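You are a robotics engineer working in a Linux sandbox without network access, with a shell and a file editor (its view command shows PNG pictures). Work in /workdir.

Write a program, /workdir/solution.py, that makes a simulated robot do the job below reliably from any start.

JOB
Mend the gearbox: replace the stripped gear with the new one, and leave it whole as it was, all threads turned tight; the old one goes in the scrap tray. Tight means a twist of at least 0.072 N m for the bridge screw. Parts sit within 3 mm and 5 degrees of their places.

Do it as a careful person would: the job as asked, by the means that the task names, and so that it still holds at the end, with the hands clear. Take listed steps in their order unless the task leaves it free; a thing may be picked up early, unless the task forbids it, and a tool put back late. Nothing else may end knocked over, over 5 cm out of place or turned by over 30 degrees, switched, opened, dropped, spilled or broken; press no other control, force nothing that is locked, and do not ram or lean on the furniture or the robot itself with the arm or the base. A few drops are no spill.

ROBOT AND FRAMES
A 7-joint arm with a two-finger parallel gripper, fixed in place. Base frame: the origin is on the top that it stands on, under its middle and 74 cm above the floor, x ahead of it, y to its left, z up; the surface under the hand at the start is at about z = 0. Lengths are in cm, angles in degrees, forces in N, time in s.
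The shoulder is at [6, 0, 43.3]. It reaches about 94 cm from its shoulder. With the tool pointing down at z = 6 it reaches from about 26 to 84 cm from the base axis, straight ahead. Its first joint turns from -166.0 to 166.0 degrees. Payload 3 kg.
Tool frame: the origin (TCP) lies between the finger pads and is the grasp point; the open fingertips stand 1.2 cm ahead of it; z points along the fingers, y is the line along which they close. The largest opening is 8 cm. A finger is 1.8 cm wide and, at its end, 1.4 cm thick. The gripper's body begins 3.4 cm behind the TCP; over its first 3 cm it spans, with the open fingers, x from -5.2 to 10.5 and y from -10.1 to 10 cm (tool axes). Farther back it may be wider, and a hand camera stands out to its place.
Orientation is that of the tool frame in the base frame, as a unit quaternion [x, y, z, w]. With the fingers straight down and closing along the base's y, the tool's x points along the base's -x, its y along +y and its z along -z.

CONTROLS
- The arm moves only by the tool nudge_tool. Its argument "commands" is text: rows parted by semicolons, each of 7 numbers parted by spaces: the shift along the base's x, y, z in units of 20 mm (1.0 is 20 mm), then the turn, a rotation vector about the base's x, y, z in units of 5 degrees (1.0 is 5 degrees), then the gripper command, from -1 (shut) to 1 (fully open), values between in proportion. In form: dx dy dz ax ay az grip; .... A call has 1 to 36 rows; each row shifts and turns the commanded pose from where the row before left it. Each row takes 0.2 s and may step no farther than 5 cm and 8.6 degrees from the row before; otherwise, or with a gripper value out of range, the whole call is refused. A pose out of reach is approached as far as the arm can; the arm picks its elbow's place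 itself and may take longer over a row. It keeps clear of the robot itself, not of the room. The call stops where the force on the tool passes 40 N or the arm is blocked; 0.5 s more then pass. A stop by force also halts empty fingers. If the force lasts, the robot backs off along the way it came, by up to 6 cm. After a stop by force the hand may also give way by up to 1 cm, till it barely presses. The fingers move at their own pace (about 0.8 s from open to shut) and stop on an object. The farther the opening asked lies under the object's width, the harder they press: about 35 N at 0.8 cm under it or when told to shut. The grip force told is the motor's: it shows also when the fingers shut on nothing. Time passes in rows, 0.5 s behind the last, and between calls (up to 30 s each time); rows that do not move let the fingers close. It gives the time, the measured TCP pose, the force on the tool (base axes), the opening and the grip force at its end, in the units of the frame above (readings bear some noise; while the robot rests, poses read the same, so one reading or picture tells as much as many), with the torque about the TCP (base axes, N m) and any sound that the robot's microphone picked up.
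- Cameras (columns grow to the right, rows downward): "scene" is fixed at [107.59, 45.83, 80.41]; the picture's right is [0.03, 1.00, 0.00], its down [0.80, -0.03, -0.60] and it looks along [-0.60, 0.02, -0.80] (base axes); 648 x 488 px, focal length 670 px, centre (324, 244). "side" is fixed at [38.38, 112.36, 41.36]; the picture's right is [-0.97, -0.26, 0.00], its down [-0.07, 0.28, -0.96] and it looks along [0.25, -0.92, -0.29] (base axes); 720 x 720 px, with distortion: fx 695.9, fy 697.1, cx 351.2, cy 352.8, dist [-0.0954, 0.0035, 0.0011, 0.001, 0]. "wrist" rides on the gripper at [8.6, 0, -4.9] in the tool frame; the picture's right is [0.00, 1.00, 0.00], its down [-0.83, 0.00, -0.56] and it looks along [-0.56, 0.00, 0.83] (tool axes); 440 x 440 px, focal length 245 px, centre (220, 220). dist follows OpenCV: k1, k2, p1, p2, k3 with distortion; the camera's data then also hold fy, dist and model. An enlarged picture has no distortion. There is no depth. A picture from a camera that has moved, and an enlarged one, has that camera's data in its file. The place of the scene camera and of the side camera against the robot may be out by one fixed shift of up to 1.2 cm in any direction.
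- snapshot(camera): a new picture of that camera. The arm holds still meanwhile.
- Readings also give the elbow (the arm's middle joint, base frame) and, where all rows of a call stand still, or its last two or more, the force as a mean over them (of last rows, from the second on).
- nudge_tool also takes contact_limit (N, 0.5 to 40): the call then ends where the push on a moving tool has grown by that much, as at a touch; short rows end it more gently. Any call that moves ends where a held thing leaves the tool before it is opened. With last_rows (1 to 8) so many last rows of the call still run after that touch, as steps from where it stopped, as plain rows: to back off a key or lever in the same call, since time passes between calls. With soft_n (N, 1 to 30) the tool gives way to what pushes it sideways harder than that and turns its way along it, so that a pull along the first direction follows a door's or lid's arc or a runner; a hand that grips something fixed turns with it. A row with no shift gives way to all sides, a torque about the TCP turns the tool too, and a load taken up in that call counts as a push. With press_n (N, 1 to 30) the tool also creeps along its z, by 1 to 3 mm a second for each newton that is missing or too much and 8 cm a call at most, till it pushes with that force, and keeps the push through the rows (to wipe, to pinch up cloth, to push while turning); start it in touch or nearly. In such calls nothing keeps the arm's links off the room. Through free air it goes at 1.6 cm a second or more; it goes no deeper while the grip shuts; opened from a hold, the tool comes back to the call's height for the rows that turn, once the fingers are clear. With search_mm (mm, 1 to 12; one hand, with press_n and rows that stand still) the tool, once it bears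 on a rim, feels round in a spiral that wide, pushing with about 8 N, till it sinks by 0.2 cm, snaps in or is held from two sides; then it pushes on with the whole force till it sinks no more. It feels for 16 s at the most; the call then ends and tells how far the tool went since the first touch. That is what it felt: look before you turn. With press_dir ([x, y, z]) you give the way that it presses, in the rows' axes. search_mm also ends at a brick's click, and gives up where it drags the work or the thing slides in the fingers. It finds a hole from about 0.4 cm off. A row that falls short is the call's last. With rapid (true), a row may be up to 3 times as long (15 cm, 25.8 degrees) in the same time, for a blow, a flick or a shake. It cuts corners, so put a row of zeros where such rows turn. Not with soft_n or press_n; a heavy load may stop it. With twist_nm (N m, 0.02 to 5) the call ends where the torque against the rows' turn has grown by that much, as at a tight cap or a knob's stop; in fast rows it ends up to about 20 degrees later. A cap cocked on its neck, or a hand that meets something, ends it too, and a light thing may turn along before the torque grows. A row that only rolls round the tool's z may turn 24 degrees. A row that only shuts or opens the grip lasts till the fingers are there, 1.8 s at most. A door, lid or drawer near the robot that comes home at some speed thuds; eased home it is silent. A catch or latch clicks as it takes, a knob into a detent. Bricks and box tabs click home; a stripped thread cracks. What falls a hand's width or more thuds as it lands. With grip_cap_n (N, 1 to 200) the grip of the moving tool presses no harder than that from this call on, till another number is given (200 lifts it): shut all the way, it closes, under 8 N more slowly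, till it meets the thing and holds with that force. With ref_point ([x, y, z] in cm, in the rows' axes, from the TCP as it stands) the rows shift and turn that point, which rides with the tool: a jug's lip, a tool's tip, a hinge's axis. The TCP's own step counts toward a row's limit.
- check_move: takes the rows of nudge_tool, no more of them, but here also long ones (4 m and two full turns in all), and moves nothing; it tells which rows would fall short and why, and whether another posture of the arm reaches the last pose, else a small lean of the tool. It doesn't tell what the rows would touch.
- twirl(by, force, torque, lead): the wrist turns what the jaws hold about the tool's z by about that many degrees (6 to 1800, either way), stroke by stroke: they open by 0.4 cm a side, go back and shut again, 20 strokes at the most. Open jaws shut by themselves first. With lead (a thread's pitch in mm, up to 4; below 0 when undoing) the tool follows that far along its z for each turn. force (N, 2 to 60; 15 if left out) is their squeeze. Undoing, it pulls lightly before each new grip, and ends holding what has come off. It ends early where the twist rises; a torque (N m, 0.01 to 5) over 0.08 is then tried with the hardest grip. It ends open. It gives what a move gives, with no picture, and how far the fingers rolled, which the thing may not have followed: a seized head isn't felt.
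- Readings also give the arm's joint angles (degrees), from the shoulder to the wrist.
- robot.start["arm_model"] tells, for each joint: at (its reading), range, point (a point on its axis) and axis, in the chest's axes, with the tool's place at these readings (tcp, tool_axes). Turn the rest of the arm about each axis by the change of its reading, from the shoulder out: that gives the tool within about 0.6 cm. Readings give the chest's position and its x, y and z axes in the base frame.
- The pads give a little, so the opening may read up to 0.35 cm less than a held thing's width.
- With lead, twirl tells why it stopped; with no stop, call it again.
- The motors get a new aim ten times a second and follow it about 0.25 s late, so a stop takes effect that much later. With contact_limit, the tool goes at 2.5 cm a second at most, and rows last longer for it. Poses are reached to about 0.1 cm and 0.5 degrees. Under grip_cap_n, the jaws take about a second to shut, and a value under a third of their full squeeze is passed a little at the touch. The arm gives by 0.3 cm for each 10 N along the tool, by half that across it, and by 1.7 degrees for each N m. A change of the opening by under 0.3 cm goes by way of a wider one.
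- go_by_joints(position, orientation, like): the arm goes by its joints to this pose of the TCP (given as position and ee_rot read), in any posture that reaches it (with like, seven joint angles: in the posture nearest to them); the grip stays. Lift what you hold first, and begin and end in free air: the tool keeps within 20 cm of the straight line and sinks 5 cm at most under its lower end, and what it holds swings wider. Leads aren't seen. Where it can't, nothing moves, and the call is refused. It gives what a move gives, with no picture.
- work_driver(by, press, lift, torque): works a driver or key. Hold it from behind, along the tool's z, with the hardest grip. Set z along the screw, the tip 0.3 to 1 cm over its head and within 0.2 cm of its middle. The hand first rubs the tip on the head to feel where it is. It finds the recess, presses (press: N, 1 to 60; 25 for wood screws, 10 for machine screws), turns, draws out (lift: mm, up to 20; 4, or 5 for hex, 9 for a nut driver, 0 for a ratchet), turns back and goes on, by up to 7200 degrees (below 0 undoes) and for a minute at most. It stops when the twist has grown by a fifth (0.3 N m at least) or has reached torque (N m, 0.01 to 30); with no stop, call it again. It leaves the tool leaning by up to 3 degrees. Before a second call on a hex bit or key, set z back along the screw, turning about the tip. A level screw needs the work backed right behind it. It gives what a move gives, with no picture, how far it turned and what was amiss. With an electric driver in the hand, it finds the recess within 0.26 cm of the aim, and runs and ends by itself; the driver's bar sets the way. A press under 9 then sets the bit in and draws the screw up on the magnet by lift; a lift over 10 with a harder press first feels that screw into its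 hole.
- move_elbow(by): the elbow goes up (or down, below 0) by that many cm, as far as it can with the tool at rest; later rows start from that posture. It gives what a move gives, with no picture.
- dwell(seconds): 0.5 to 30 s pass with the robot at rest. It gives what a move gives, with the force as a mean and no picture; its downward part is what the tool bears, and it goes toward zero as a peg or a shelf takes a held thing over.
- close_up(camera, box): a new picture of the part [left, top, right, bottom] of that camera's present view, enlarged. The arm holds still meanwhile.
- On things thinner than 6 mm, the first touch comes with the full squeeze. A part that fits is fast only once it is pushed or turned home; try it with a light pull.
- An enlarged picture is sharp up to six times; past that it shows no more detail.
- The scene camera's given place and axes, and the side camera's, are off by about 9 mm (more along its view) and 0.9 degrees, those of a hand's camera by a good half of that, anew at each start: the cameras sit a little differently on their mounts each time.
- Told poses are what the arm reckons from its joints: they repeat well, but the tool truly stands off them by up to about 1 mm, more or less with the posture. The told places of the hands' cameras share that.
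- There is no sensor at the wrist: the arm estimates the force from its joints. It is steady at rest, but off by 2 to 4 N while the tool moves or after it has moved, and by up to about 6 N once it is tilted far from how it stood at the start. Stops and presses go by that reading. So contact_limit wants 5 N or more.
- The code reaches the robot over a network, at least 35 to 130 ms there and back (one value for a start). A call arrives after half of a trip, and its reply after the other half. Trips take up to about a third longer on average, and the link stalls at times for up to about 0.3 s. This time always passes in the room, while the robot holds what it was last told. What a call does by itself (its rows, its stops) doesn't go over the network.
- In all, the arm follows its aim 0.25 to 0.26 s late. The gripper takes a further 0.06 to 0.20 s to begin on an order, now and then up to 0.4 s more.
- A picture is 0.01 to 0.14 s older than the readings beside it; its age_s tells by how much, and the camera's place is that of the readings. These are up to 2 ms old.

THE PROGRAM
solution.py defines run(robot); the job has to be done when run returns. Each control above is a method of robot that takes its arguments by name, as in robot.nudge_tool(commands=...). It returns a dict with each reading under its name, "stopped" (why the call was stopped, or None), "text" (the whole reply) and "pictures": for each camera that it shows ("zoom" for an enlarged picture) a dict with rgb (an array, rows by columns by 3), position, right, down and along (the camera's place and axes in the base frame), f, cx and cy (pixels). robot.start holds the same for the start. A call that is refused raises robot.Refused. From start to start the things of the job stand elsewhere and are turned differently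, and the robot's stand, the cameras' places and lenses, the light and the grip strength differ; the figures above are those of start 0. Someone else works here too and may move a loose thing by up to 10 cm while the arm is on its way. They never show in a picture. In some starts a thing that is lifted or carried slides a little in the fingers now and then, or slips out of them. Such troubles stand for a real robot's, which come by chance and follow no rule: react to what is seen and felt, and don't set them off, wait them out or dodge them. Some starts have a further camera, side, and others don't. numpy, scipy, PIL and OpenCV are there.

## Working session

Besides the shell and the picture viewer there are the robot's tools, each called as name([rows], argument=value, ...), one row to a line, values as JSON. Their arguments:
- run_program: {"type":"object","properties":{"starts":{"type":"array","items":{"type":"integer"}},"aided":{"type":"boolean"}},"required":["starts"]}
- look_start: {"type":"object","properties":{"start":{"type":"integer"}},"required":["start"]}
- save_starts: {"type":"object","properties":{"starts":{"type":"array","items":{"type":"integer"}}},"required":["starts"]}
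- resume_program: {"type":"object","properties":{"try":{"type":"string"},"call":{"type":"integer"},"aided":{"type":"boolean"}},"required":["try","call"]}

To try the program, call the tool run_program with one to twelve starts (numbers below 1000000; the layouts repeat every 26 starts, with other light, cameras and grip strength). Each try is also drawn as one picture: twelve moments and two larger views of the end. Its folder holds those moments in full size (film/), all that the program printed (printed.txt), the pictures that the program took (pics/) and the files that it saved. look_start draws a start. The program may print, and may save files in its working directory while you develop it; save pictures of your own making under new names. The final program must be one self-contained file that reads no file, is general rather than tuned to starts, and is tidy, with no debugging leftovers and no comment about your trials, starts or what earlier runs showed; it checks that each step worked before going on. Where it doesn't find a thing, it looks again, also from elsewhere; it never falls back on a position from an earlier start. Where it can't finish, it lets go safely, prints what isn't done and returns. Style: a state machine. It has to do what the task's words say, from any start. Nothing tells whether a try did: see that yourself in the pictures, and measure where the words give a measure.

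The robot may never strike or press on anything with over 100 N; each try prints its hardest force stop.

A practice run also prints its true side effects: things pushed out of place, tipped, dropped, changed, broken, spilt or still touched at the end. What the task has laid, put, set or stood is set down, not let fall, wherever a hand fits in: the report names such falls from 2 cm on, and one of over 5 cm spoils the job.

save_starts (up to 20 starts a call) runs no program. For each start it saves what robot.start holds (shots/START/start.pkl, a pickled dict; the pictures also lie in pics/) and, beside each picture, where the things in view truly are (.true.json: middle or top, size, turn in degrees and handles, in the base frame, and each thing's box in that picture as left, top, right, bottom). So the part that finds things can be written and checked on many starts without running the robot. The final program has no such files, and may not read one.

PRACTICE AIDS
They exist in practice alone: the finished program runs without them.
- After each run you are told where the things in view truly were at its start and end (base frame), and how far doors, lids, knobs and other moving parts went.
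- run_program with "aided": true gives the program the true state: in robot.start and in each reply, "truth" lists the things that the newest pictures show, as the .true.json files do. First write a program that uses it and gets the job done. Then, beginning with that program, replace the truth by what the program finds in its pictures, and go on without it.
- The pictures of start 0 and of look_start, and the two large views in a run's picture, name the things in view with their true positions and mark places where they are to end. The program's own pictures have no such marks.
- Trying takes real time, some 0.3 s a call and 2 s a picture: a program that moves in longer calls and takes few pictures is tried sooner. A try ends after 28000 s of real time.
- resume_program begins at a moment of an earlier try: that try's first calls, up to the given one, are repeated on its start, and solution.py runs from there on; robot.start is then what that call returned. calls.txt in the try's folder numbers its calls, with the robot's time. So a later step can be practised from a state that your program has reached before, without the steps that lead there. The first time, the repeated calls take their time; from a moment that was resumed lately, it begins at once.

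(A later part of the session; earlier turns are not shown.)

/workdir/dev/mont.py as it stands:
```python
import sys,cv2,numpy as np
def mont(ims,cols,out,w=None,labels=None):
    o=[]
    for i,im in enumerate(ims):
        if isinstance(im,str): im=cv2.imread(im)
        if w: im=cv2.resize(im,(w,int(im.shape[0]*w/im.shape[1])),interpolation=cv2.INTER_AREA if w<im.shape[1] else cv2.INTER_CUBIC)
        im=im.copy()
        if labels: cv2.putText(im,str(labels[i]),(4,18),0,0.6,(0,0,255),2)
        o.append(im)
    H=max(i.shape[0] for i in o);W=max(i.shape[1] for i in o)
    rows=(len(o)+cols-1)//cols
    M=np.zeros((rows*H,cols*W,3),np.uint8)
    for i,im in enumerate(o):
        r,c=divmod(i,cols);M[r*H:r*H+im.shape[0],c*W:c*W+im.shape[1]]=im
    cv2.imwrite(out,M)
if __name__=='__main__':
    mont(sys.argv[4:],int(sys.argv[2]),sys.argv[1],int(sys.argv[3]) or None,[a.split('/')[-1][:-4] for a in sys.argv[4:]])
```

View /workdir/dev/m1.png

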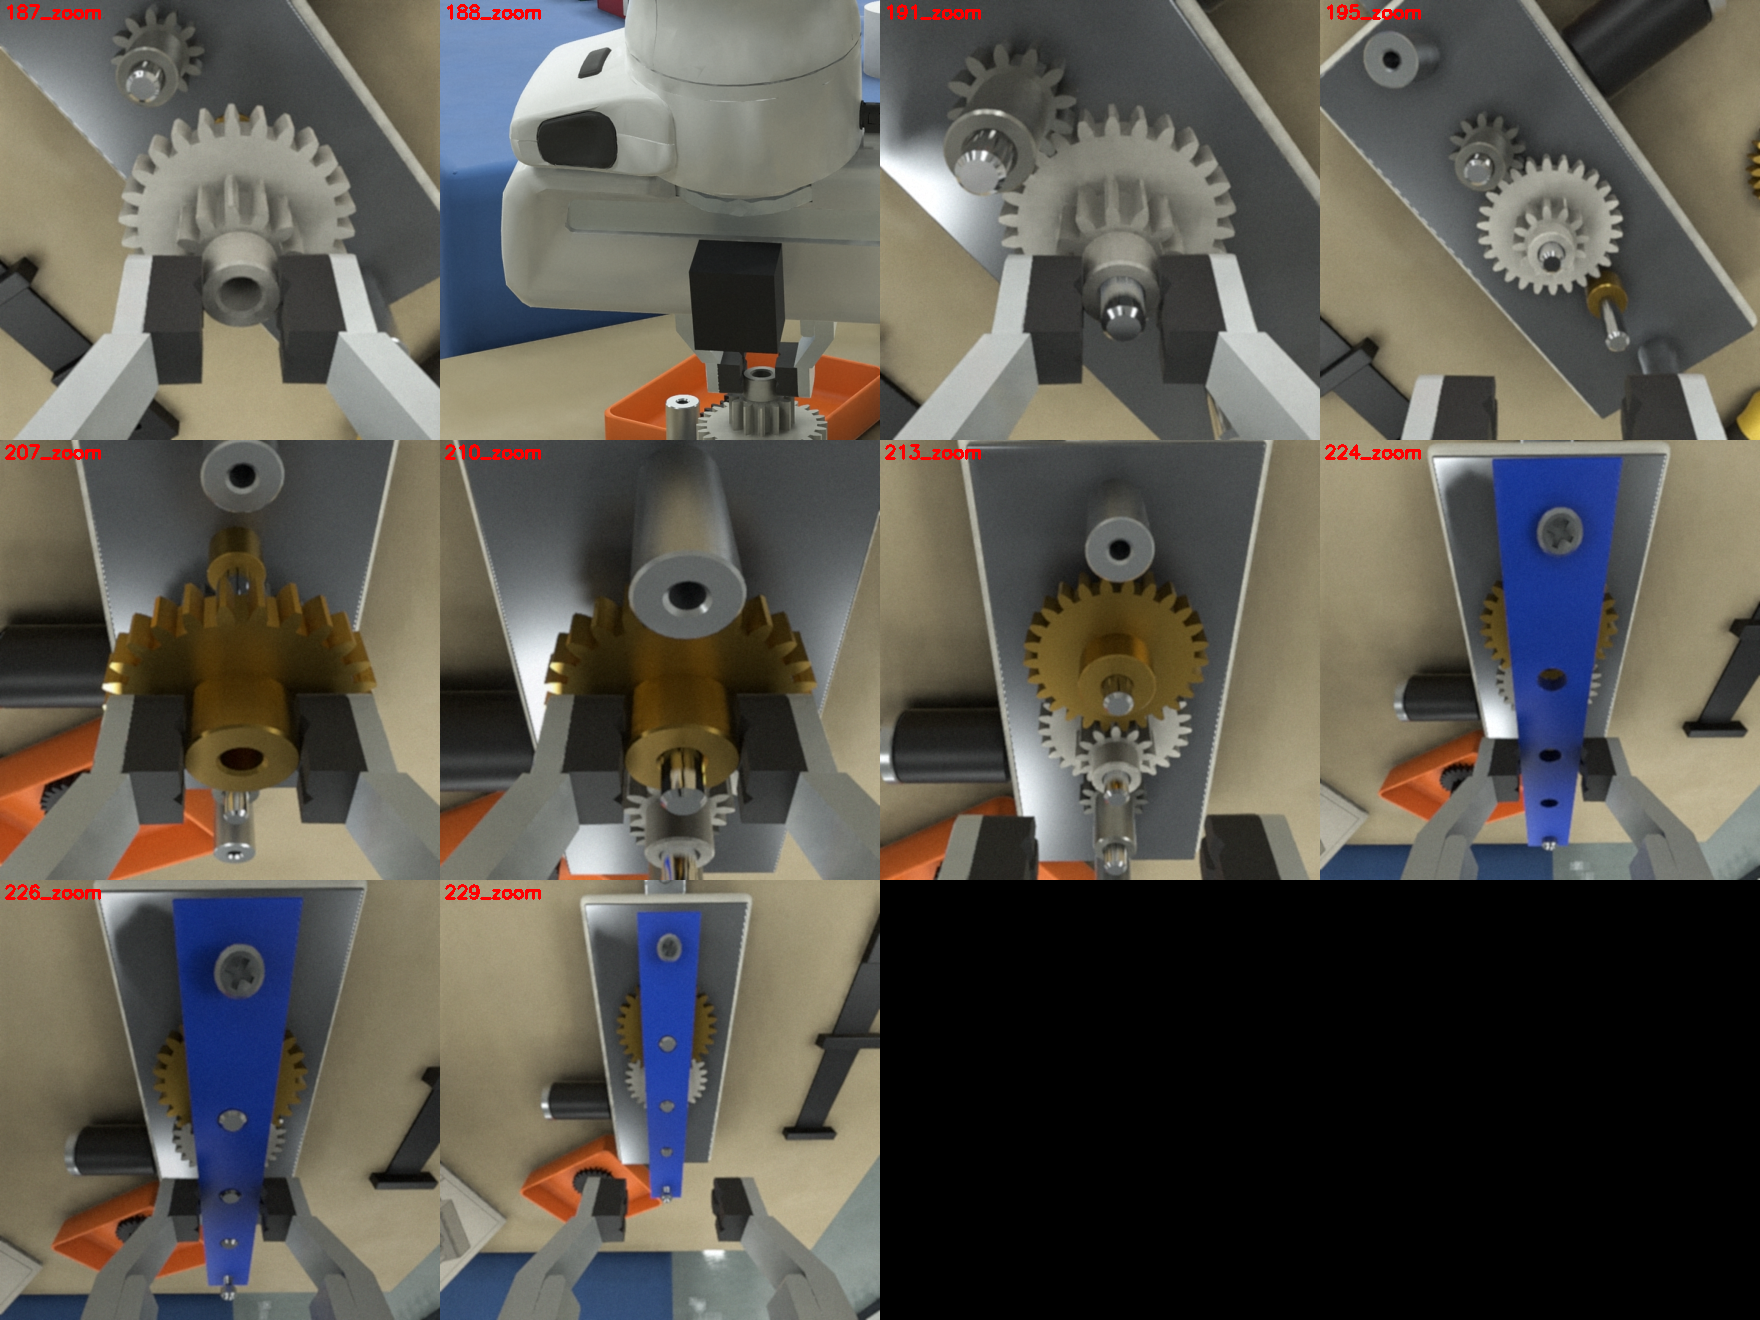

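```bash
cd /workdir; for d in runs/010_* runs/02[0-6]*; do echo $d $(stat -c '%w %y' $d | cut -c12-19,48-55) $(ls -l --time-style=+%T $d/pics | awk 'NR==2{a=$6} END{print a,$6}') $(tail -1 $d/calls.txt); done; nproc
python3 - <<'E'
import json,glob,collections,pickle
D=collections.defaultdict(collections.Counter)
for s in range(40):
    for f in glob.glob(f'shots/{s}/pics/*.true.json'):
        for t in json.load(open(f))['things']:
            if 'foot_top_z' in t: D[t['name']][str(t['size'])+str(t['foot_top_z'])]+=1
for k,v in D.items(): print(k,dict(v) if len(v)<6 else len(v))
for s in range(0,40,3):
    st=pickle.load(open(f'shots/{s}/start.pkl','rb'))
    print(s,st['position'],st['ee_rot'],{k:(v['rgb'].shape[:2],round(v['f']),'dist' in v) for k,v in st['pictures'].items()},st['pictures']['scene']['position'],st['chest position'],[round(a-b,1) for a,b in zip(st['pictures']['wrist']['position'],st['position'])])
E
```

```text
runs/010_start1 13:06:5913:07:08 00:00:00 00:00:00 2 2.5 s dwell
runs/010_start2 13:06:3213:06:40 00:00:00 00:00:00 2 2.8 s dwell
runs/010_start3 13:06:3013:06:40 00:00:00 00:00:00 2 2.6 s dwell
runs/010_start4 13:06:3013:06:40 00:00:00 00:00:00 2 2.4 s dwell
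runs/010_start5 13:06:3213:06:42 00:00:00 00:00:00 2 2.5 s dwell
runs/010_start6 13:07:0013:07:09 00:00:00 00:00:00 2 2.4 s dwell
runs/020_start0 13:41:3713:47:19 00:00:00 00:00:00 77 173.9 s close_up
runs/021_start0 13:52:2814:02:01 00:00:00 00:00:00 38 384.5 s close_up
runs/022_start0 14:03:1314:13:33 00:00:00 00:00:00 72 417.3 s close_up
runs/023_start0 14:22:4614:25:09 00:00:00 00:00:00 119 464.2 s close_up
runs/024_start0 14:27:1814:29:20 00:00:00 00:00:00 150 486.3 s close_up
runs/025_start0 15:04:4515:05:53 00:00:00 00:00:00 150 487.5 s close_up
runs/026_start0 15:07:0015:11:50 00:00:00 00:00:00 207 561.1 s close_up
2
steel pinion {'[2.8, 2.8, 3.1][4.2, 7.3]': 120}
new gear {'[5.6, 5.6, 3.1][0.0, 3.1]': 120}
brass gear {'[5.6, 5.6, 2.0][5.3, 7.3]': 120}
bridge plate {'[18.0, 2.4, 0.6][7.4, 8.0]': 120}
bridge screw {'[0.9, 0.9, 1.5][6.9, 8.4]': 237}
stripped gear {'[5.6, 5.1, 3.1][4.2, 7.3]': 120}
leaflet {'[42.0, 19.3, 26.5][0.0, 26.5]': 111}
scrap tray {'[13.0, 11.0, 2.8][0.0, 2.8]': 45}
label roll {'[7.0, 6.7, 5.0][11.0, 16.0]': 42}
cross screwdriver {'[20.4, 3.4, 3.1][0.0, 3.1]': 48}
0 [45.02, 18.12, 29.33] [0.0, 1.0, 0.0, 0.0] {'scene': ((488, 648), 670, False), 'wrist': ((440, 440), 245, False), 'side': ((720, 720), 696, True)} [107.59  45.83  80.41] [0.01, -0.01, 43.31] [np.float64(-8.5), np.float64(-0.2), np.float64(5.0)]
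3 [39.52, 28.15, 27.42] [0.0, 1.0, 0.0, 0.0] {'scene': ((488, 648), 670, False), 'wrist': ((440, 440), 245, False), 'side': ((720, 720), 828, True)} [48.75 85.78 78.94] [-0.01, -0.0, 43.29] [np.float64(-8.6), np.float64(0.2), np.float64(5.0)]
6 [46.49, 31.17, 32.04] [0.001, 1.0, 0.0, 0.0] {'scene': ((488, 648), 641, False), 'wrist': ((440, 440), 245, False), 'side': ((720, 720), 809, True)} [42.79 94.05 68.7 ] [-0.01, 0.0, 43.3] [np.float64(-8.4), np.float64(-0.1), np.float64(5.0)]
9 [43.72, 32.06, 36.96] [0.0, 1.0, 0.0, 0.0] {'scene': ((488, 648), 581, False), 'wrist': ((440, 440), 245, False), 'side': ((720, 720), 745, True)} [117.12  26.16  80.71] [0.0, 0.01, 43.31] [np.float64(-8.7), np.float64(-0.1), np.float64(5.0)]
12 [23.01, 42.9, 33.93] [0.0, 1.0, 0.0, 0.0] {'scene': ((488, 648), 670, False), 'wrist': ((440, 440), 245, False), 'side': ((720, 720), 771, True)} [ 26.55 100.38  70.9 ] [0.0, -0.01, 43.3] [np.float64(-8.5), np.float64(0.1), np.float64(5.0)]
15 [10.48, 38.97, 36.4] [0.0, 1.0, 0.0, 0.0] {'scene': ((488, 648), 617, False), 'wrist': ((440, 440), 245, False), 'side': ((720, 720), 767, True)} [-32.9   99.13  69.51] [-0.02, -0.01, 43.31] [np.float64(-8.5), np.float64(0.1), np.float64(5.0)]
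18 [23.03, 42.82, 28.0] [0.0, 1.0, 0.0, 0.0] {'scene': ((488, 648), 543, False), 'wrist': ((440, 440), 245, False), 'side': ((720, 720), 762, True)} [60.81 94.71 80.55] [-0.0, -0.0, 43.31] [np.float64(-8.6), np.float64(0.1), np.float64(4.9)]
21 [42.91, 18.19, 37.19] [0.001, 1.0, 0.0, 0.001] {'scene': ((488, 648), 621, False), 'wrist': ((440, 440), 245, False), 'side': ((720, 720), 884, True)} [65.57 90.05 72.01] [-0.01, 0.01, 43.31] [np.float64(-8.3), np.float64(-0.1), np.float64(4.4)]
24 [19.32, 50.83, 37.22] [0.003, 1.0, -0.001, 0.0] {'scene': ((488, 648), 464, False), 'wrist': ((440, 440), 245, False), 'side': ((720, 720), 884, True)} [104.04  35.11  88.49] [0.01, -0.0, 43.29] [np.float64(-8.6), np.float64(-0.1), np.float64(5.0)]
27 [15.9, 45.8, 28.1] [-0.001, 1.0, 0.0, 0.001] {'scene': ((488, 648), 670, False), 'wrist': ((440, 440), 245, False), 'side': ((720, 720), 719, True)} [149.47   6.43  87.99] [-0.01, 0.02, 43.3] [np.float64(-8.8), np.float64(0.0), np.float64(4.9)]
30 [13.06, 52.45, 30.44] [0.0, 1.0, 0.0, 0.0] {'scene': ((488, 648), 670, False), 'wrist': ((440, 440), 245, False), 'side': ((720, 720), 863, True)} [ 27.42 114.81  61.6 ] [-0.01, 0.0, 43.29] [np.float64(-8.5), np.float64(-0.1), np.float64(4.9)]
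33 [43.42, -4.22, 32.69] [0.0, 1.0, 0.0, 0.0] {'scene': ((488, 648), 656, False), 'wrist': ((440, 440), 245, False), 'side': ((720, 720), 794, True)} [ 48.41 106.13  75.18] [-0.01, 0.0, 43.3] [np.float64(-8.6), np.float64(0.2), np.float64(5.0)]
36 [46.91, -12.5, 32.89] [0.0, 1.0, 0.0, 0.0] {'scene': ((488, 648), 670, False), 'wrist': ((440, 440), 245, False), 'side': ((720, 720), 590, True)} [27.14 93.67 62.18] [0.01, 0.0, 43.3] [np.float64(-8.5), np.float64(-0.1), np.float64(4.9)]
39 [52.12, -3.83, 37.88] [0.001, 1.0, 0.0, 0.0] {'scene': ((488, 648), 636, False), 'wrist': ((440, 440), 245, False), 'side': ((720, 720), 860, True)} [19.93 87.08 75.34] [-0.01, 0.01, 43.29] [np.float64(-8.7), np.float64(-0.1), np.float64(4.9)]
```

```bash
mkdir -p /workdir/src; cd /workdir; cat > src/a_head.py <<'E'
"""Replace the stripped gear of a gearbox with the new one and close the gearbox again.

Lengths are in cm, angles in degrees, forces in N.  The gearbox's own axes are u, along the
bridge toward the brass gear, and v, across it and away from the robot.
"""
import cv2
import numpy as np
from scipy import ndimage
from scipy.optimize import least_squares, minimize
from scipy.spatial import ConvexHull
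from scipy.spatial.transform import Rotation

UP = np.array([0.0, 0.0, 1.0])
SHOULDER = np.array([6.0, 0.0, 0.0])
FINGERTIP = 1.23        # how far the fingertips stand ahead of the TCP


def unit(angle):
    """The level direction with this heading."""
    return np.array([np.cos(np.radians(angle)), np.sin(np.radians(angle)), 0.0])


def bearing(vector):
    return float(np.degrees(np.arctan2(vector[1], vector[0])))


def wrap(angle, period=360.0):
    return (angle + period / 2) % period - period / 2


def turn(vector):
    """The rotation matrix of a rotation vector in degrees."""
    return Rotation.from_rotvec(np.radians(vector)).as_matrix()


def at_height(point, z):
    return np.array([point[0], point[1], z], float)


def tool_axes(heading, lean=(0.0, 0.0, 0.0)):
    """The tool pointing down with its camera toward heading, its fingers leaning along lean."""
    x = unit(heading)
    return turn(np.cross(lean, UP)) @ np.column_stack([x, np.cross(-UP, x), -UP])


E
cat > src/b_arm.py <<'E'
class Arm:
    """Turns goals into rows and keeps track of the commanded pose.

    Headings are not wrapped: the wrist's roll covers ROLL_RANGE, counted from the arm's bearing.
    """

    ROLL_RANGE = (70.0, 382.0)

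    def __init__(self, robot):
        self.robot = robot
        self.width = robot.start["opening"]
        self.adopt(robot.start)

    def read(self, reply):
        self.reply = reply
        self.position = np.array(reply["position"], float)
        self.axes = Rotation.from_quat(reply["ee_rot"]).as_matrix()
        self.opening = reply["opening"]
        self.force = np.array(reply.get("mean force", reply["wrist_force"]), float)
        return reply

    def adopt(self, reply):
        """Take the measured pose as the commanded one, as the robot does after a stop."""
        self.read(reply)
        self.aim, self.aim_axes = self.position.copy(), self.axes.copy()
        fingers = self.axes[:, 2]
        self.lean = unit(bearing(fingers)) * np.degrees(np.arccos(min(1.0, -fingers[2])))
        upright = turn(np.cross(self.lean, UP)).T @ self.axes
        rough = bearing(self.aim - SHOULDER) + 180.0 - reply["joint angles"][6]
        self.heading = rough + wrap(bearing(upright[:, 0]) - rough)

    def headings(self, point, heading, period=360.0):
        """The equivalents of a heading that the wrist reaches at point, most central first."""
        low, high = np.add(self.ROLL_RANGE, bearing(point - SHOULDER))
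        first = low + (heading - low) % period
        return sorted(np.arange(first, high, period), key=lambda h: abs(h - (low + high) / 2))

    def row(self, shift=(0, 0, 0), spin=(0, 0, 0)):
        numbers = [*np.divide(shift, 2.0), *np.divide(spin, 5.0), np.clip(self.width / 4 - 1, -1, 1)]
        return " ".join(f"{number:.5f}" for number in numbers)

    def plan(self, point=None, heading=None, lean=None, width=None, step=3.0, spin=8.0, hold=0):
        """The rows that lead to a pose, which becomes the commanded one."""
        point = self.aim if point is None else np.array(point, float)
        heading = self.heading if heading is None else heading
        lean = self.lean if lean is None else np.array(lean, float)
        self.width = self.width if width is None else width
        angle = np.hypot(heading - self.heading, np.linalg.norm(lean - self.lean))
        count = int(max(1, np.ceil(np.linalg.norm(point - self.aim) / step), np.ceil(angle / spin)))
        rows, axes = [], self.aim_axes
        for part in np.arange(1, count + 1) / count:
            goal = tool_axes(self.heading + part * (heading - self.heading),
                             self.lean + part * (lean - self.lean))
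            rows.append(self.row((point - self.aim) / count,
                                 Rotation.from_matrix(goal @ axes.T).as_rotvec(degrees=True)))
            axes = goal
        self.aim, self.aim_axes, self.heading, self.lean = point.copy(), axes, heading, lean
        return rows + [self.row()] * hold

    def send(self, rows, **options):
        """Run rows; False if they were cut short."""
        for first in range(0, len(rows), 36):
            reply = self.read(self.robot.nudge_tool(commands="; ".join(rows[first:first + 36]),
                                                    **options))
            if reply["stopped"] or "out of reach" in reply["text"]:
                self.adopt(reply)
                return False
        return True

    def move(self, point=None, heading=None, lean=None, width=None, step=3.0, spin=8.0, hold=0,
             **options):
        return self.send(self.plan(point, heading, lean, width, step, spin, hold), **options)


E
cat src/a_head.py src/b_arm.py > solution.py; cat >> solution.py <<'E'
import pickle
def run(robot):
    a=Arm(robot); D={'start':{k:v for k,v in robot.start.items()}}
    T={t['name']:t for t in robot.start['truth']}
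    B=at_height(T['bridge plate']['centre'],0); yaw=T['bridge plate']['yaw']; u=unit(yaw); v=unit(yaw-90)
    def shot(name,box=(0,0,440,440)):
        r=robot.close_up(camera='wrist',box=list(box)); D[name]=r
    a.move(at_height(a.aim,max(a.aim[2],38)))
    phi=bearing(B-SHOULDER)
    print(a.move(B-10.4*unit(phi)+36*UP,phi+360,34*unit(phi),hold=1),a.reply['joint angles'])
    shot('survey')
    for i,b in enumerate([(0,0,230,230),(210,0,440,230),(0,150,230,380),(210,150,440,380)]): shot('quad%d'%i,b)
    D['scene']=robot.close_up(camera='scene',box=[0,0,648,488])
    N=at_height(T['new gear']['centre'],0); pn=bearing(N-SHOULDER)
    print(a.move(N-8.6*unit(pn)+14*UP,pn+360,(0,0,0),hold=1),a.reply['joint angles'])
    shot('new_wide'); shot('new',(155,0,285,130))
    for k,(d,z,box) in enumerate([(-3*v,16,(40,0,400,360)),(0*u,18,(60,20,380,340)),(3*v,16,(40,0,400,360)),(0*u,18,(60,20,380,340))]):
        h=yaw+270-90*k
        ok=a.move(B+d+z*UP,h,hold=1); print(ok,h,a.reply['joint angles'])
        shot('cal%d'%k,box)
    pickle.dump(D,open('data.pkl','wb'))
E
```

```text
(no output)
```

run_program(starts=[0,1,2,3,4,5,6,7,8,9,10,11], aided=true)

```text
start 0: the program ran to its end; ended at 22 s after 19 calls; force stops 0; side effects: none; picture: runs/027_start0/film.png
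truly, at the start (base frame, cm): steel pinion middle [60.0, 44.7, 5.8], turned 135.0 degrees; new gear middle [73.4, 45.5, 1.6], turned 70.0 degrees; brass gear middle [54.6, 50.1, 6.3], turned 135.0 degrees; bridge plate middle [57.3, 47.4, 7.7], turned 135.0 degrees; bridge screw middle [62.9, 41.8, 7.6], turned 135.0 degrees; bridge screw middle [51.7, 53.0, 7.6], turned 135.0 degrees; stripped gear middle [57.1, 47.2, 5.8], turned 135.0 degrees; scrap top [63.3, 29.6, 0.4], turned 76.0 degrees; leaflet middle [36.4, 15.6, 13.3], turned 150.0 degrees; scrap tray middle [63.3, 29.6, 1.4], turned 76.0 degrees; label roll middle [63.6, -14.1, 13.5], turned 135.0 degrees
truly, at the end (base frame, cm): steel pinion middle [60.0, 44.7, 5.8], turned 135.0 degrees; new gear middle [73.4, 45.5, 1.6], turned 70.0 degrees; brass gear middle [54.6, 50.1, 6.3], turned 135.0 degrees; bridge plate middle [57.3, 47.4, 7.7], turned 135.0 degrees; bridge screw middle [62.9, 41.8, 7.6], turned 135.0 degrees; bridge screw middle [51.7, 53.0, 7.6], turned 135.0 degrees; stripped gear middle [57.1, 47.2, 5.8], turned 135.0 degrees; scrap top [63.3, 29.6, 0.4], turned 76.0 degrees; cross screwdriver middle [43.1, 57.0, 1.5], turned -112.0 degrees; scrap tray middle [63.3, 29.6, 1.4], turned 76.0 degrees; leaflet middle [36.4, 15.6, 13.3], turned 150.0 degrees
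True [45.6, 5.1, -2.7, 138.0, 0.1, 3.1, -179.9]
True [38.2, 54.4, -5.3, 79.2, 5.8, 46.9, -182.8]
True 405.0 [45.2, 42.2, -2.8, 98.6, 2.8, 39.0, -183.7]
True 315.0 [59.9, 47.1, -20.5, 89.6, 20.7, 47.0, -103.9]
True 225.0 [67.7, 59.1, -34.1, 77.6, 36.1, 54.3, -19.5]
True 135.0 [79.9, 58.6, -48.1, 87.3, 49.4, 57.0, 62.4]

start 1: the program ran to its end; ended at 24 s after 19 calls; force stops 0; side effects: none; picture: runs/027_start1/film.png
truly, at the start (base frame, cm): steel pinion middle [63.5, 34.1, 5.8], turned 135.0 degrees; new gear middle [82.6, 23.7, 1.6], turned 38.0 degrees; brass gear middle [58.1, 39.5, 6.3], turned 135.0 degrees; bridge plate middle [60.8, 36.8, 7.7], turned 135.0 degrees; bridge screw middle [66.4, 31.2, 7.6], turned 135.0 degrees; bridge screw middle [55.2, 42.4, 7.6], turned 135.0 degrees; stripped gear middle [60.7, 36.6, 5.8], turned 135.0 degrees; scrap top [62.1, 18.2, 0.4], turned -170.0 degrees; label roll middle [67.2, -24.7, 13.5], turned 135.0 degrees; label printer power switch middle [49.4, -36.4, 16.9], turned to 0.0 degrees (shut 0.0, open 90.0); leaflet middle [39.8, 11.5, 13.3], turned 133.0 degrees; label printer print key middle [51.8, -40.0, 16.7], slid to -0.0 (shut 0.0, open 0.2)
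truly, at the end (base frame, cm): steel pinion middle [63.5, 34.1, 5.8], turned 135.0 degrees; new gear middle [82.6, 23.7, 1.6], turned 38.0 degrees; brass gear middle [58.1, 39.5, 6.3], turned 135.0 degrees; bridge plate middle [60.8, 36.8, 7.7], turned 135.0 degrees; bridge screw middle [66.4, 31.2, 7.6], turned 135.0 degrees; bridge screw middle [55.2, 42.4, 7.6], turned 135.0 degrees; stripped gear middle [60.7, 36.6, 5.8], turned 135.0 degrees; scrap top [62.1, 18.2, 0.4], turned -170.0 degrees; scrap tray middle [62.1, 18.2, 1.4], turned -170.0 degrees; cross screwdriver middle [48.9, 56.2, 1.5], turned -122.0 degrees; leaflet middle [39.8, 11.5, 13.3], turned 133.0 degrees
truly, parts that move: label printer power switch turns from 0 (shut) to 90 (open) degrees: 0 at the start, 0 to 0 on the way, 0 at the end; label printer print key slides from 0 (shut) to 2 (open) mm: -0 at the start, -0 to -0 on the way, -0 at the end
True [61.6, -0.7, -28.0, 145.5, -2.4, 1.3, -177.9]
True [31.6, 53.7, -18.0, 83.1, 20.1, 46.3, -190.6]
True 405.0 [43.2, 37.4, -9.9, 108.2, 10.3, 35.3, -198.1]
True 315.0 [57.6, 42.4, -26.0, 100.2, 25.7, 43.2, -116.5]
True 225.0 [67.0, 55.0, -39.7, 90.0, 42.1, 50.9, -33.2]
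True 135.0 [79.0, 56.9, -53.8, 97.5, 55.1, 55.8, 48.7]

start 2: the program ran to its end; ended at 24 s after 19 calls; force stops 0; side effects: none; picture: runs/027_start2/film.png
truly, at the start (base frame, cm): steel pinion middle [52.9, 37.6, 5.8], turned 135.0 degrees; new gear middle [74.2, 32.3, 1.6], turned -7.0 degrees; brass gear middle [47.5, 43.0, 6.3], turned 135.0 degrees; bridge plate middle [50.2, 40.3, 7.7], turned 135.0 degrees; bridge screw middle [55.8, 34.7, 7.6], turned 135.0 degrees; bridge screw middle [44.6, 45.9, 7.6], turned 135.0 degrees; stripped gear middle [50.0, 40.1, 5.8], turned 135.0 degrees; scrap top [64.4, 18.3, 0.4], turned 135.0 degrees; leaflet middle [33.5, 14.6, 13.3], turned 124.0 degrees; label roll middle [56.6, -21.2, 13.5], turned 135.0 degrees; scrap tray middle [64.4, 18.3, 1.4], turned 135.0 degrees
truly, at the end (base frame, cm): steel pinion middle [52.9, 37.6, 5.8], turned 135.0 degrees; new gear middle [74.2, 32.3, 1.6], turned -7.0 degrees; brass gear middle [47.5, 43.0, 6.3], turned 135.0 degrees; bridge plate middle [50.2, 40.3, 7.7], turned 135.0 degrees; bridge screw middle [55.8, 34.7, 7.6], turned 135.0 degrees; bridge screw middle [44.6, 45.9, 7.6], turned 135.0 degrees; stripped gear middle [50.0, 40.1, 5.8], turned 135.0 degrees; scrap top [64.4, 18.3, 0.4], turned 135.0 degrees; cross screwdriver middle [32.7, 50.7, 1.5], turned -107.0 degrees; scrap tray middle [64.4, 18.3, 1.4], turned 135.0 degrees; leaflet middle [33.5, 14.6, 13.3], turned 124.0 degrees
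True [54.5, -10.1, -16.8, 156.0, -21.8, -0.3, -163.5]
True [40.3, 46.3, -16.4, 97.2, 19.0, 39.2, -191.6]
True 405.0 [55.8, 30.3, -12.7, 122.3, 13.5, 28.3, -191.9]
True 315.0 [73.0, 35.5, -30.7, 114.8, 29.3, 37.3, -111.6]
True 225.0 [82.5, 48.6, -43.0, 105.5, 46.3, 45.2, -30.5]
True 135.0 [96.2, 52.0, -57.5, 111.9, 58.0, 51.5, 52.4]

start 3: the program ran to its end; ended at 26 s after 19 calls; force stops 0; side effects: none; picture: runs/027_start3/film.png
truly, at the start (base frame, cm): steel pinion middle [45.8, 37.6, 5.8], turned 135.0 degrees; new gear middle [66.1, 35.8, 1.6], turned -7.0 degrees; brass gear middle [40.4, 43.0, 6.3], turned 135.0 degrees; bridge plate middle [43.1, 40.3, 7.7], turned 135.0 degrees; bridge screw middle [48.7, 34.7, 7.6], turned 135.0 degrees; bridge screw middle [37.5, 45.9, 7.6], turned 135.0 degrees; stripped gear middle [43.0, 40.1, 5.8], turned 135.0 degrees; scrap top [56.1, 20.4, 0.4], turned -3.0 degrees; leaflet middle [24.6, 20.1, 13.3], turned 134.0 degrees; scrap tray middle [56.1, 20.4, 1.4], turned -3.0 degrees; cross screwdriver middle [31.3, 51.3, 1.5], turned -135.0 degrees
truly, at the end (base frame, cm): steel pinion middle [45.8, 37.6, 5.8], turned 135.0 degrees; new gear middle [66.1, 35.8, 1.6], turned -7.0 degrees; brass gear middle [40.4, 43.0, 6.3], turned 135.0 degrees; bridge plate middle [43.1, 40.3, 7.7], turned 135.0 degrees; bridge screw middle [48.7, 34.7, 7.6], turned 135.0 degrees; bridge screw middle [37.5, 45.9, 7.6], turned 135.0 degrees; stripped gear middle [43.0, 40.1, 5.8], turned 135.0 degrees; scrap top [56.1, 20.4, 0.4], turned -3.0 degrees; cross screwdriver middle [31.3, 51.3, 1.5], turned -135.0 degrees; leaflet middle [24.6, 20.1, 13.3], turned 134.0 degrees; scrap tray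 middle [56.1, 20.4, 1.4], turned -3.0 degrees
True [62.0, -18.4, -24.7, 161.9, -47.9, 2.1, -143.5]
True [48.5, 39.5, -17.4, 110.6, 20.2, 33.2, -193.0]
True 405.0 [65.3, 25.2, -15.7, 132.4, 16.0, 23.9, -188.3]
True 315.0 [81.8, 29.7, -32.6, 125.5, 30.3, 32.5, -108.3]
True 225.0 [92.5, 43.1, -44.7, 116.7, 47.8, 40.2, -28.2]
True 135.0 [107.5, 47.2, -59.5, 122.5, 59.8, 47.1, 54.3]

start 4: the program ran to its end; ended at 23 s after 19 calls; force stops 0; side effects: none; picture: runs/027_start4/film.png
truly, at the start (base frame, cm): steel pinion middle [52.9, 37.6, 5.8], turned 135.0 degrees; new gear middle [79.3, 38.5, 1.6], turned 25.0 degrees; brass gear middle [47.5, 43.0, 6.3], turned 135.0 degrees; bridge plate middle [50.2, 40.3, 7.7], turned 135.0 degrees; bridge screw middle [55.8, 34.7, 7.6], turned 135.0 degrees; bridge screw middle [44.6, 45.9, 7.6], turned 135.0 degrees; stripped gear middle [50.0, 40.1, 5.8], turned 135.0 degrees; scrap top [72.5, 26.2, 0.4], turned -50.0 degrees; leaflet middle [27.7, 24.2, 13.3], turned 139.0 degrees; scrap tray middle [72.5, 26.2, 1.4], turned -50.0 degrees
truly, at the end (base frame, cm): steel pinion middle [52.9, 37.6, 5.8], turned 135.0 degrees; new gear middle [79.3, 38.5, 1.6], turned 25.0 degrees; brass gear middle [47.5, 43.0, 6.3], turned 135.0 degrees; bridge plate middle [50.2, 40.3, 7.7], turned 135.0 degrees; bridge screw middle [55.8, 34.7, 7.6], turned 135.0 degrees; bridge screw middle [44.6, 45.9, 7.6], turned 135.0 degrees; stripped gear middle [50.0, 40.1, 5.8], turned 135.0 degrees; scrap top [72.5, 26.2, 0.4], turned -50.0 degrees; leaflet middle [27.7, 24.2, 13.3], turned 139.0 degrees; cross screwdriver middle [32.5, 57.9, 1.5], turned -127.0 degrees; scrap tray middle [72.5,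 26.2, 1.4], turned -50.0 degrees
True [58.8, -10.3, -22.2, 155.7, -28.0, 0.0, -158.5]
True [40.8, 58.8, -18.4, 73.5, 20.4, 51.1, -189.9]
True 405.0 [59.5, 30.6, -16.3, 122.5, 17.3, 29.1, -194.6]
True 315.0 [75.2, 36.1, -33.0, 115.0, 31.6, 38.0, -113.1]
True 225.0 [84.1, 49.3, -44.8, 105.8, 48.2, 45.9, -31.6]
True 135.0 [97.0, 52.7, -58.4, 112.3, 59.5, 52.0, 51.5]

start 5: the program ran to its end; ended at 22 s after 19 calls; force stops 0; side effects: none; picture: runs/027_start5/film.png
truly, at the start (base frame, cm): steel pinion middle [45.8, 51.8, 5.8], turned 135.0 degrees; new gear middle [43.8, 65.3, 1.6], turned 6.0 degrees; brass gear middle [40.4, 57.1, 6.3], turned 135.0 degrees; bridge plate middle [43.1, 54.4, 7.7], turned 135.0 degrees; bridge screw middle [48.7, 48.9, 7.6], turned 135.0 degrees; bridge screw middle [37.5, 60.0, 7.6], turned 135.0 degrees; stripped gear middle [43.0, 54.3, 5.8], turned 135.0 degrees; scrap top [71.1, 46.8, 0.4], turned 23.0 degrees; label roll middle [49.5, -7.1, 13.5], turned 135.0 degrees; leaflet middle [18.0, 31.9, 13.3], turned 123.0 degrees; label printer power switch middle [31.8, -18.7, 16.9], turned to 0.0 degrees (shut 0.0, open 90.0)
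truly, at the end (base frame, cm): steel pinion middle [45.8, 51.8, 5.8], turned 135.0 degrees; new gear middle [43.8, 65.3, 1.6], turned 6.0 degrees; brass gear middle [40.4, 57.1, 6.3], turned 135.0 degrees; bridge plate middle [43.1, 54.4, 7.7], turned 135.0 degrees; bridge screw middle [48.7, 48.9, 7.6], turned 135.0 degrees; bridge screw middle [37.5, 60.0, 7.6], turned 135.0 degrees; stripped gear middle [43.0, 54.3, 5.8], turned 135.0 degrees; scrap top [71.1, 46.8, 0.4], turned 23.0 degrees; cross screwdriver middle [29.6, 75.0, 1.5], turned -148.0 degrees; scrap tray middle [71.1, 46.8, 1.4], turned 23.0 degrees; leaflet middle [18.0, 31.9, 13.3], turned 123.0 degrees
truly, parts that move: label printer power switch turns from 0 (shut) to 90 (open) degrees: 0 at the start, 0 to 0 on the way, 0 at the end
True [65.0, -0.6, -9.4, 145.9, -0.4, 0.7, -179.7]
True [64.1, 44.7, -4.5, 97.7, 5.1, 37.8, -183.2]
True 405.0 [64.7, 37.3, -8.7, 108.4, 9.3, 34.9, -174.8]
True 315.0 [78.7, 42.3, -25.4, 100.4, 25.2, 43.0, -94.6]
True 225.0 [87.2, 54.7, -39.0, 90.1, 41.6, 50.6, -12.4]
True 135.0 [100.4, 56.5, -53.1, 97.8, 54.3, 55.2, 70.7]

start 6: the program ran to its end; ended at 23 s after 19 calls; force stops 0; side effects: none; picture: runs/027_start6/film.png
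truly, at the start (base frame, cm): steel pinion middle [52.9, 37.6, 5.8], turned 135.0 degrees; new gear middle [70.8, 39.0, 1.6], turned 15.0 degrees; brass gear middle [47.5, 43.0, 6.3], turned 135.0 degrees; bridge plate middle [50.2, 40.3, 7.7], turned 135.0 degrees; bridge screw middle [55.8, 34.7, 7.6], turned 135.0 degrees; bridge screw middle [44.6, 45.9, 7.6], turned 135.0 degrees; stripped gear middle [50.0, 40.1, 5.8], turned 135.0 degrees; scrap top [65.1, 25.2, 0.4], turned 130.0 degrees; leaflet middle [24.9, 23.2, 13.3], turned 124.0 degrees; scrap tray middle [65.1, 25.2, 1.4], turned 130.0 degrees; cross screwdriver middle [36.6, 52.7, 1.5], turned -125.0 degrees
truly, at the end (base frame, cm): steel pinion middle [52.9, 37.6, 5.8], turned 135.0 degrees; new gear middle [70.8, 39.0, 1.6], turned 15.0 degrees; brass gear middle [47.5, 43.0, 6.3], turned 135.0 degrees; bridge plate middle [50.2, 40.3, 7.7], turned 135.0 degrees; bridge screw middle [55.8, 34.7, 7.6], turned 135.0 degrees; bridge screw middle [44.6, 45.9, 7.6], turned 135.0 degrees; stripped gear middle [50.0, 40.1, 5.8], turned 135.0 degrees; scrap top [65.1, 25.2, 0.4], turned 130.0 degrees; cross screwdriver middle [36.6, 52.7, 1.5], turned -125.0 degrees; scrap tray middle [65.1, 25.2, 1.4], turned 130.0 degrees; leaflet middle [24.9, 23.2, 13.3], turned 124.0 degrees
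True [53.6, -10.2, -16.0, 156.3, -23.5, -0.5, -162.1]
True [46.0, 46.3, -16.4, 97.0, 18.9, 39.5, -191.3]
True 405.0 [57.4, 30.4, -14.2, 122.5, 15.7, 28.6, -193.6]
True 315.0 [73.5, 35.5, -31.2, 115.2, 30.1, 37.3, -112.5]
True 225.0 [83.7, 49.1, -44.2, 105.7, 47.4, 45.9, -31.0]
True 135.0 [96.9, 52.2, -57.9, 112.3, 58.8, 51.5, 51.9]

start 7: the program ran to its end; ended at 23 s after 19 calls; force stops 0; side effects: none; picture: runs/027_start7/film.png
truly, at the start (base frame, cm): steel pinion middle [60.0, 44.7, 5.8], turned 135.0 degrees; new gear middle [67.2, 49.1, 1.6], turned -72.0 degrees; brass gear middle [54.6, 50.1, 6.3], turned 135.0 degrees; bridge plate middle [57.3, 47.4, 7.7], turned 135.0 degrees; bridge screw middle [62.9, 41.8, 7.6], turned 135.0 degrees; bridge screw middle [51.7, 53.0, 7.6], turned 135.0 degrees; stripped gear middle [57.1, 47.2, 5.8], turned 135.0 degrees; scrap top [78.6, 37.2, 0.4], turned 135.0 degrees; leaflet middle [37.4, 26.6, 13.3], turned 137.0 degrees; label roll middle [63.6, -14.1, 13.5], turned 135.0 degrees; label printer power switch middle [45.9, -25.8, 16.9], turned to 0.0 degrees (shut 0.0, open 90.0)
truly, at the end (base frame, cm): steel pinion middle [60.0, 44.7, 5.8], turned 135.0 degrees; new gear middle [67.2, 49.1, 1.6], turned -72.0 degrees; brass gear middle [54.6, 50.1, 6.3], turned 135.0 degrees; bridge plate middle [57.3, 47.4, 7.7], turned 135.0 degrees; bridge screw middle [62.9, 41.8, 7.6], turned 135.0 degrees; bridge screw middle [51.7, 53.0, 7.6], turned 135.0 degrees; stripped gear middle [57.1, 47.2, 5.8], turned 135.0 degrees; scrap top [78.6, 37.2, 0.4], turned 135.0 degrees; cross screwdriver middle [38.4, 60.2, 1.5], turned -112.0 degrees; scrap tray middle [78.6, 37.2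, 1.4], turned 135.0 degrees; leaflet middle [37.4, 26.6, 13.3], turned 137.0 degrees
truly, parts that move: label printer power switch turns from 0 (shut) to 90 (open) degrees: 0 at the start, 0 to 0 on the way, 0 at the end
True [44.5, 5.3, -1.6, 138.0, 0.5, 2.7, -180.4]
True [41.8, 49.3, -3.5, 88.5, 4.2, 42.4, -182.5]
True 405.0 [44.0, 42.3, -1.4, 98.3, 1.7, 39.4, -183.6]
True 315.0 [57.9, 46.7, -18.2, 89.3, 18.2, 47.0, -102.5]
True 225.0 [66.0, 58.2, -31.7, 77.5, 33.8, 53.7, -18.6]
True 135.0 [79.2, 58.2, -47.2, 87.0, 48.2, 56.7, 63.0]

start 8: the program ran to its end; ended at 23 s after 19 calls; force stops 0; side effects: none; picture: runs/027_start8/film.png
truly, at the start (base frame, cm): steel pinion middle [63.5, 41.2, 5.8], turned 135.0 degrees; new gear middle [78.0, 41.8, 1.6], turned 127.0 degrees; brass gear middle [58.1, 46.5, 6.3], turned 135.0 degrees; bridge plate middle [60.8, 43.8, 7.7], turned 135.0 degrees; bridge screw middle [66.4, 38.3, 7.6], turned 135.0 degrees; bridge screw middle [55.2, 49.4, 7.6], turned 135.0 degrees; stripped gear middle [60.7, 43.7, 5.8], turned 135.0 degrees; scrap top [75.3, 25.8, 0.4], turned -89.0 degrees; leaflet middle [40.7, 20.6, 13.3], turned 126.0 degrees
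truly, at the end (base frame, cm): steel pinion middle [63.5, 41.2, 5.8], turned 135.0 degrees; new gear middle [78.0, 41.8, 1.6], turned 127.0 degrees; brass gear middle [58.1, 46.5, 6.3], turned 135.0 degrees; bridge plate middle [60.8, 43.8, 7.7], turned 135.0 degrees; bridge screw middle [66.4, 38.3, 7.6], turned 135.0 degrees; bridge screw middle [55.2, 49.4, 7.6], turned 135.0 degrees; stripped gear middle [60.7, 43.7, 5.8], turned 135.0 degrees; scrap top [75.3, 25.8, 0.4], turned -89.0 degrees; scrap tray middle [75.3, 25.8, 1.4], turned -89.0 degrees; cross screwdriver middle [49.7, 67.2, 1.5], turned -133.0 degrees; leaflet middle [40.7, 20.6, 13.3], turned 126.0 degrees
True [79.0, 7.1, -37.1, 136.7, 24.5, 4.3, -199.2]
True [43.1, 59.7, -18.3, 71.8, 20.3, 51.6, -189.7]
True 405.0 [54.1, 44.3, -17.3, 97.1, 18.0, 41.5, -197.1]
True 315.0 [65.7, 51.5, -33.4, 87.8, 33.5, 50.9, -114.2]
True 225.0 [69.0, 63.7, -43.4, 75.7, 46.4, 58.8, -27.3]
True 135.0 [80.2, 64.2, -56.1, 85.7, 58.0, 62.0, 55.6]

start 9: the program ran to its end; ended at 22 s after 19 calls; force stops 0; side effects: none; picture: runs/027_start9/film.png
truly, at the start (base frame, cm): steel pinion middle [67.0, 37.6, 5.8], turned 135.0 degrees; new gear middle [69.7, 45.6, 1.6], turned -125.0 degrees; brass gear middle [61.7, 43.0, 6.3], turned 135.0 degrees; bridge plate middle [64.3, 40.3, 7.7], turned 135.0 degrees; bridge screw middle [69.9, 34.7, 7.6], turned 135.0 degrees; bridge screw middle [58.8, 45.9, 7.6], turned 135.0 degrees; stripped gear middle [64.2, 40.1, 5.8], turned 135.0 degrees; scrap top [73.1, 14.6, 0.4], turned 121.0 degrees; leaflet middle [46.9, 13.5, 13.3], turned 134.0 degrees; cross screwdriver middle [45.4, 47.6, 1.5], turned -120.0 degrees
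truly, at the end (base frame, cm): steel pinion middle [67.0, 37.6, 5.8], turned 135.0 degrees; new gear middle [69.7, 45.6, 1.6], turned -125.0 degrees; brass gear middle [61.7, 43.0, 6.3], turned 135.0 degrees; bridge plate middle [64.3, 40.3, 7.7], turned 135.0 degrees; bridge screw middle [69.9, 34.7, 7.6], turned 135.0 degrees; bridge screw middle [58.8, 45.9, 7.6], turned 135.0 degrees; stripped gear middle [64.2, 40.1, 5.8], turned 135.0 degrees; scrap top [73.1, 14.6, 0.4], turned 121.0 degrees; cross screwdriver middle [45.4, 47.6, 1.5], turned -120.0 degrees; scrap tray middle [73.1, 14.6, 1.4], turned 121.0 degrees; leaflet middle [46.9, 13.5, 13.3], turned 134.0 degrees
True [30.7, 6.4, 3.4, 136.2, -3.3, 3.4, -177.3]
True [34.6, 48.8, 1.2, 89.6, -1.7, 41.7, -178.8]
True 405.0 [31.0, 43.8, 3.5, 95.5, -3.6, 40.8, -188.7]
True 315.0 [45.8, 47.3, -13.7, 87.0, 13.7, 47.2, -107.9]
True 225.0 [55.1, 58.6, -28.3, 74.8, 30.3, 54.1, -24.2]
True 135.0 [67.6, 57.3, -43.3, 84.6, 44.2, 56.0, 57.4]

start 10: the program ran to its end; ended at 23 s after 19 calls; force stops 0; side effects: none; picture: runs/027_start10/film.png
truly, at the start (base frame, cm): steel pinion middle [52.9, 30.5, 5.8], turned 135.0 degrees; new gear middle [54.4, 40.2, 1.6], turned 173.0 degrees; brass gear middle [47.5, 35.9, 6.3], turned 135.0 degrees; bridge plate middle [50.2, 33.2, 7.7], turned 135.0 degrees; bridge screw middle [55.8, 27.6, 7.6], turned 135.0 degrees; bridge screw middle [44.6, 38.8, 7.6], turned 135.0 degrees; stripped gear middle [50.0, 33.1, 5.8], turned 135.0 degrees; scrap top [56.9, 5.6, 0.4], turned 143.0 degrees; leaflet middle [27.7, 18.7, 13.3], turned 134.0 degrees; cross screwdriver middle [40.6, 54.7, 1.5], turned -148.0 degrees
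truly, at the end (base frame, cm): steel pinion middle [52.9, 30.5, 5.8], turned 135.0 degrees; new gear middle [54.4, 40.2, 1.6], turned 173.0 degrees; brass gear middle [47.5, 35.9, 6.3], turned 135.0 degrees; bridge plate middle [50.2, 33.2, 7.7], turned 135.0 degrees; bridge screw middle [55.8, 27.6, 7.6], turned 135.0 degrees; bridge screw middle [44.6, 38.8, 7.6], turned 135.0 degrees; stripped gear middle [50.0, 33.1, 5.8], turned 135.0 degrees; scrap top [56.9, 5.6, 0.4], turned 143.0 degrees; leaflet middle [27.7, 18.7, 13.3], turned 134.0 degrees; cross screwdriver middle [40.6, 54.7, 1.5], turned -148.0 degrees; scrap tray middle [56.9, 5.6, 1.4], turned 143.0 degrees
True [49.7, -18.2, -22.0, 162.3, -41.6, 1.5, -149.1]
True [59.8, 31.1, -17.8, 126.7, 21.5, 25.1, -195.0]
True 405.0 [53.1, 25.3, -14.9, 131.9, 14.8, 24.3, -199.0]
True 315.0 [69.9, 29.5, -31.4, 125.1, 28.9, 32.5, -118.2]
True 225.0 [81.6, 42.8, -44.0, 116.3, 47.0, 40.3, -38.1]
True 135.0 [96.2, 46.8, -59.0, 122.0, 58.7, 47.1, 44.2]

start 11: the program ran to its end; ended at 24 s after 19 calls; force stops 0; side effects: none; picture: runs/027_start11/film.png
truly, at the start (base frame, cm): steel pinion middle [63.5, 34.1, 5.8], turned 135.0 degrees; new gear middle [82.6, 32.4, 1.6], turned -172.0 degrees; brass gear middle [58.1, 39.5, 6.3], turned 135.0 degrees; bridge plate middle [60.8, 36.8, 7.7], turned 135.0 degrees; bridge screw middle [66.4, 31.2, 7.6], turned 135.0 degrees; bridge screw middle [55.2, 42.4, 7.6], turned 135.0 degrees; stripped gear middle [60.7, 36.6, 5.8], turned 135.0 degrees; scrap top [62.5, 16.5, 0.4], turned 97.0 degrees; cross screwdriver middle [43.6, 49.3, 1.5], turned -157.0 degrees; leaflet middle [37.8, 10.9, 13.3], turned 130.0 degrees
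truly, at the end (base frame, cm): steel pinion middle [63.5, 34.1, 5.8], turned 135.0 degrees; new gear middle [82.6, 32.4, 1.6], turned -172.0 degrees; brass gear middle [58.1, 39.5, 6.3], turned 135.0 degrees; bridge plate middle [60.8, 36.8, 7.7], turned 135.0 degrees; bridge screw middle [66.4, 31.2, 7.6], turned 135.0 degrees; bridge screw middle [55.2, 42.4, 7.6], turned 135.0 degrees; stripped gear middle [60.7, 36.6, 5.8], turned 135.0 degrees; scrap top [62.5, 16.5, 0.4], turned 97.0 degrees; scrap tray middle [62.5, 16.5, 1.4], turned 97.0 degrees; cross screwdriver middle [43.6, 49.3, 1.5], turned -157.0 degrees; leaflet middle [37.8, 10.9, 13.3], turned 130.0 degrees
True [67.0, -0.9, -34.0, 145.6, -5.1, 1.3, -176.1]
True [34.9, 59.3, -17.0, 72.1, 18.7, 51.4, -188.8]
True 405.0 [44.0, 37.5, -10.9, 108.2, 11.5, 35.3, -199.0]
True 315.0 [58.5, 42.7, -27.3, 100.4, 27.0, 43.5, -117.4]
True 225.0 [67.2, 55.3, -40.4, 89.9, 43.1, 51.4, -33.9]
True 135.0 [78.9, 56.7, -53.5, 97.9, 54.8, 55.1, 48.7]
```

```bash
cd /workdir; cat > dev/vis.py <<'E'
import pickle,glob,re,cv2,numpy as np,sys
sys.path.insert(0,'/workdir/dev')
from mont import mont
def load(pat):
    o={}
    for f in glob.glob(f'/workdir/runs/{pat}_start*/data.pkl'):
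        o[int(re.search(r'start(\d+)',f).group(1))]=f
    return dict(sorted(o.items()))
def bgr(p): return cv2.cvtColor(np.asarray(p['rgb'],np.uint8),cv2.COLOR_RGB2BGR)
def pic(r): return list(r['pictures'].values())[0]
E
python3 - <<'E'
import sys; sys.path.insert(0,'dev')
from vis import *
L=load('027'); ims=[]
for s,f in L.items():
    D=pickle.load(open(f,'rb')); ims.append(bgr(pic(D['survey'])))
mont(ims,4,'dev/m1.png',440,list(L))
D=pickle.load(open(L[5],'rb'))
print({k:(type(v),getattr(v,'shape',None)) for k,v in pic(D['survey']).items()}); print({k:v for k,v in pic(D['cal0']).items() if k!='rgb'}); print(D['cal0']['position'],D['cal0']['ee_rot'])
mont([bgr(pic(D[k])) for k in ['new_wide','new','quad0','quad3','cal0','cal1','cal2','cal3']],4,'dev/m2.png',440)
E
```

```text
{'position': (<class 'numpy.ndarray'>, (3,)), 'right': (<class 'numpy.ndarray'>, (3,)), 'down': (<class 'numpy.ndarray'>, (3,)), 'along': (<class 'numpy.ndarray'>, (3,)), 'f': (<class 'float'>, None), 'cx': (<class 'float'>, None), 'cy': (<class 'float'>, None), 'age_s': (<class 'float'>, None), 'rgb': (<class 'numpy.ndarray'>, (440, 440, 3))}
{'position': array([47.29, 58.41, 20.83]), 'right': array([ 7.062e-01, -7.080e-01, -3.000e-04]), 'down': array([-0.5849, -0.5837,  0.5633]), 'along': array([-0.399 , -0.3975, -0.8263]), 'f': 299.4, 'cx': 220.0, 'cy': 268.9, 'age_s': 0.045}Traceback (most recent call last):
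  File "<stdin>", line 8, in <module>
KeyError: 'position'
```

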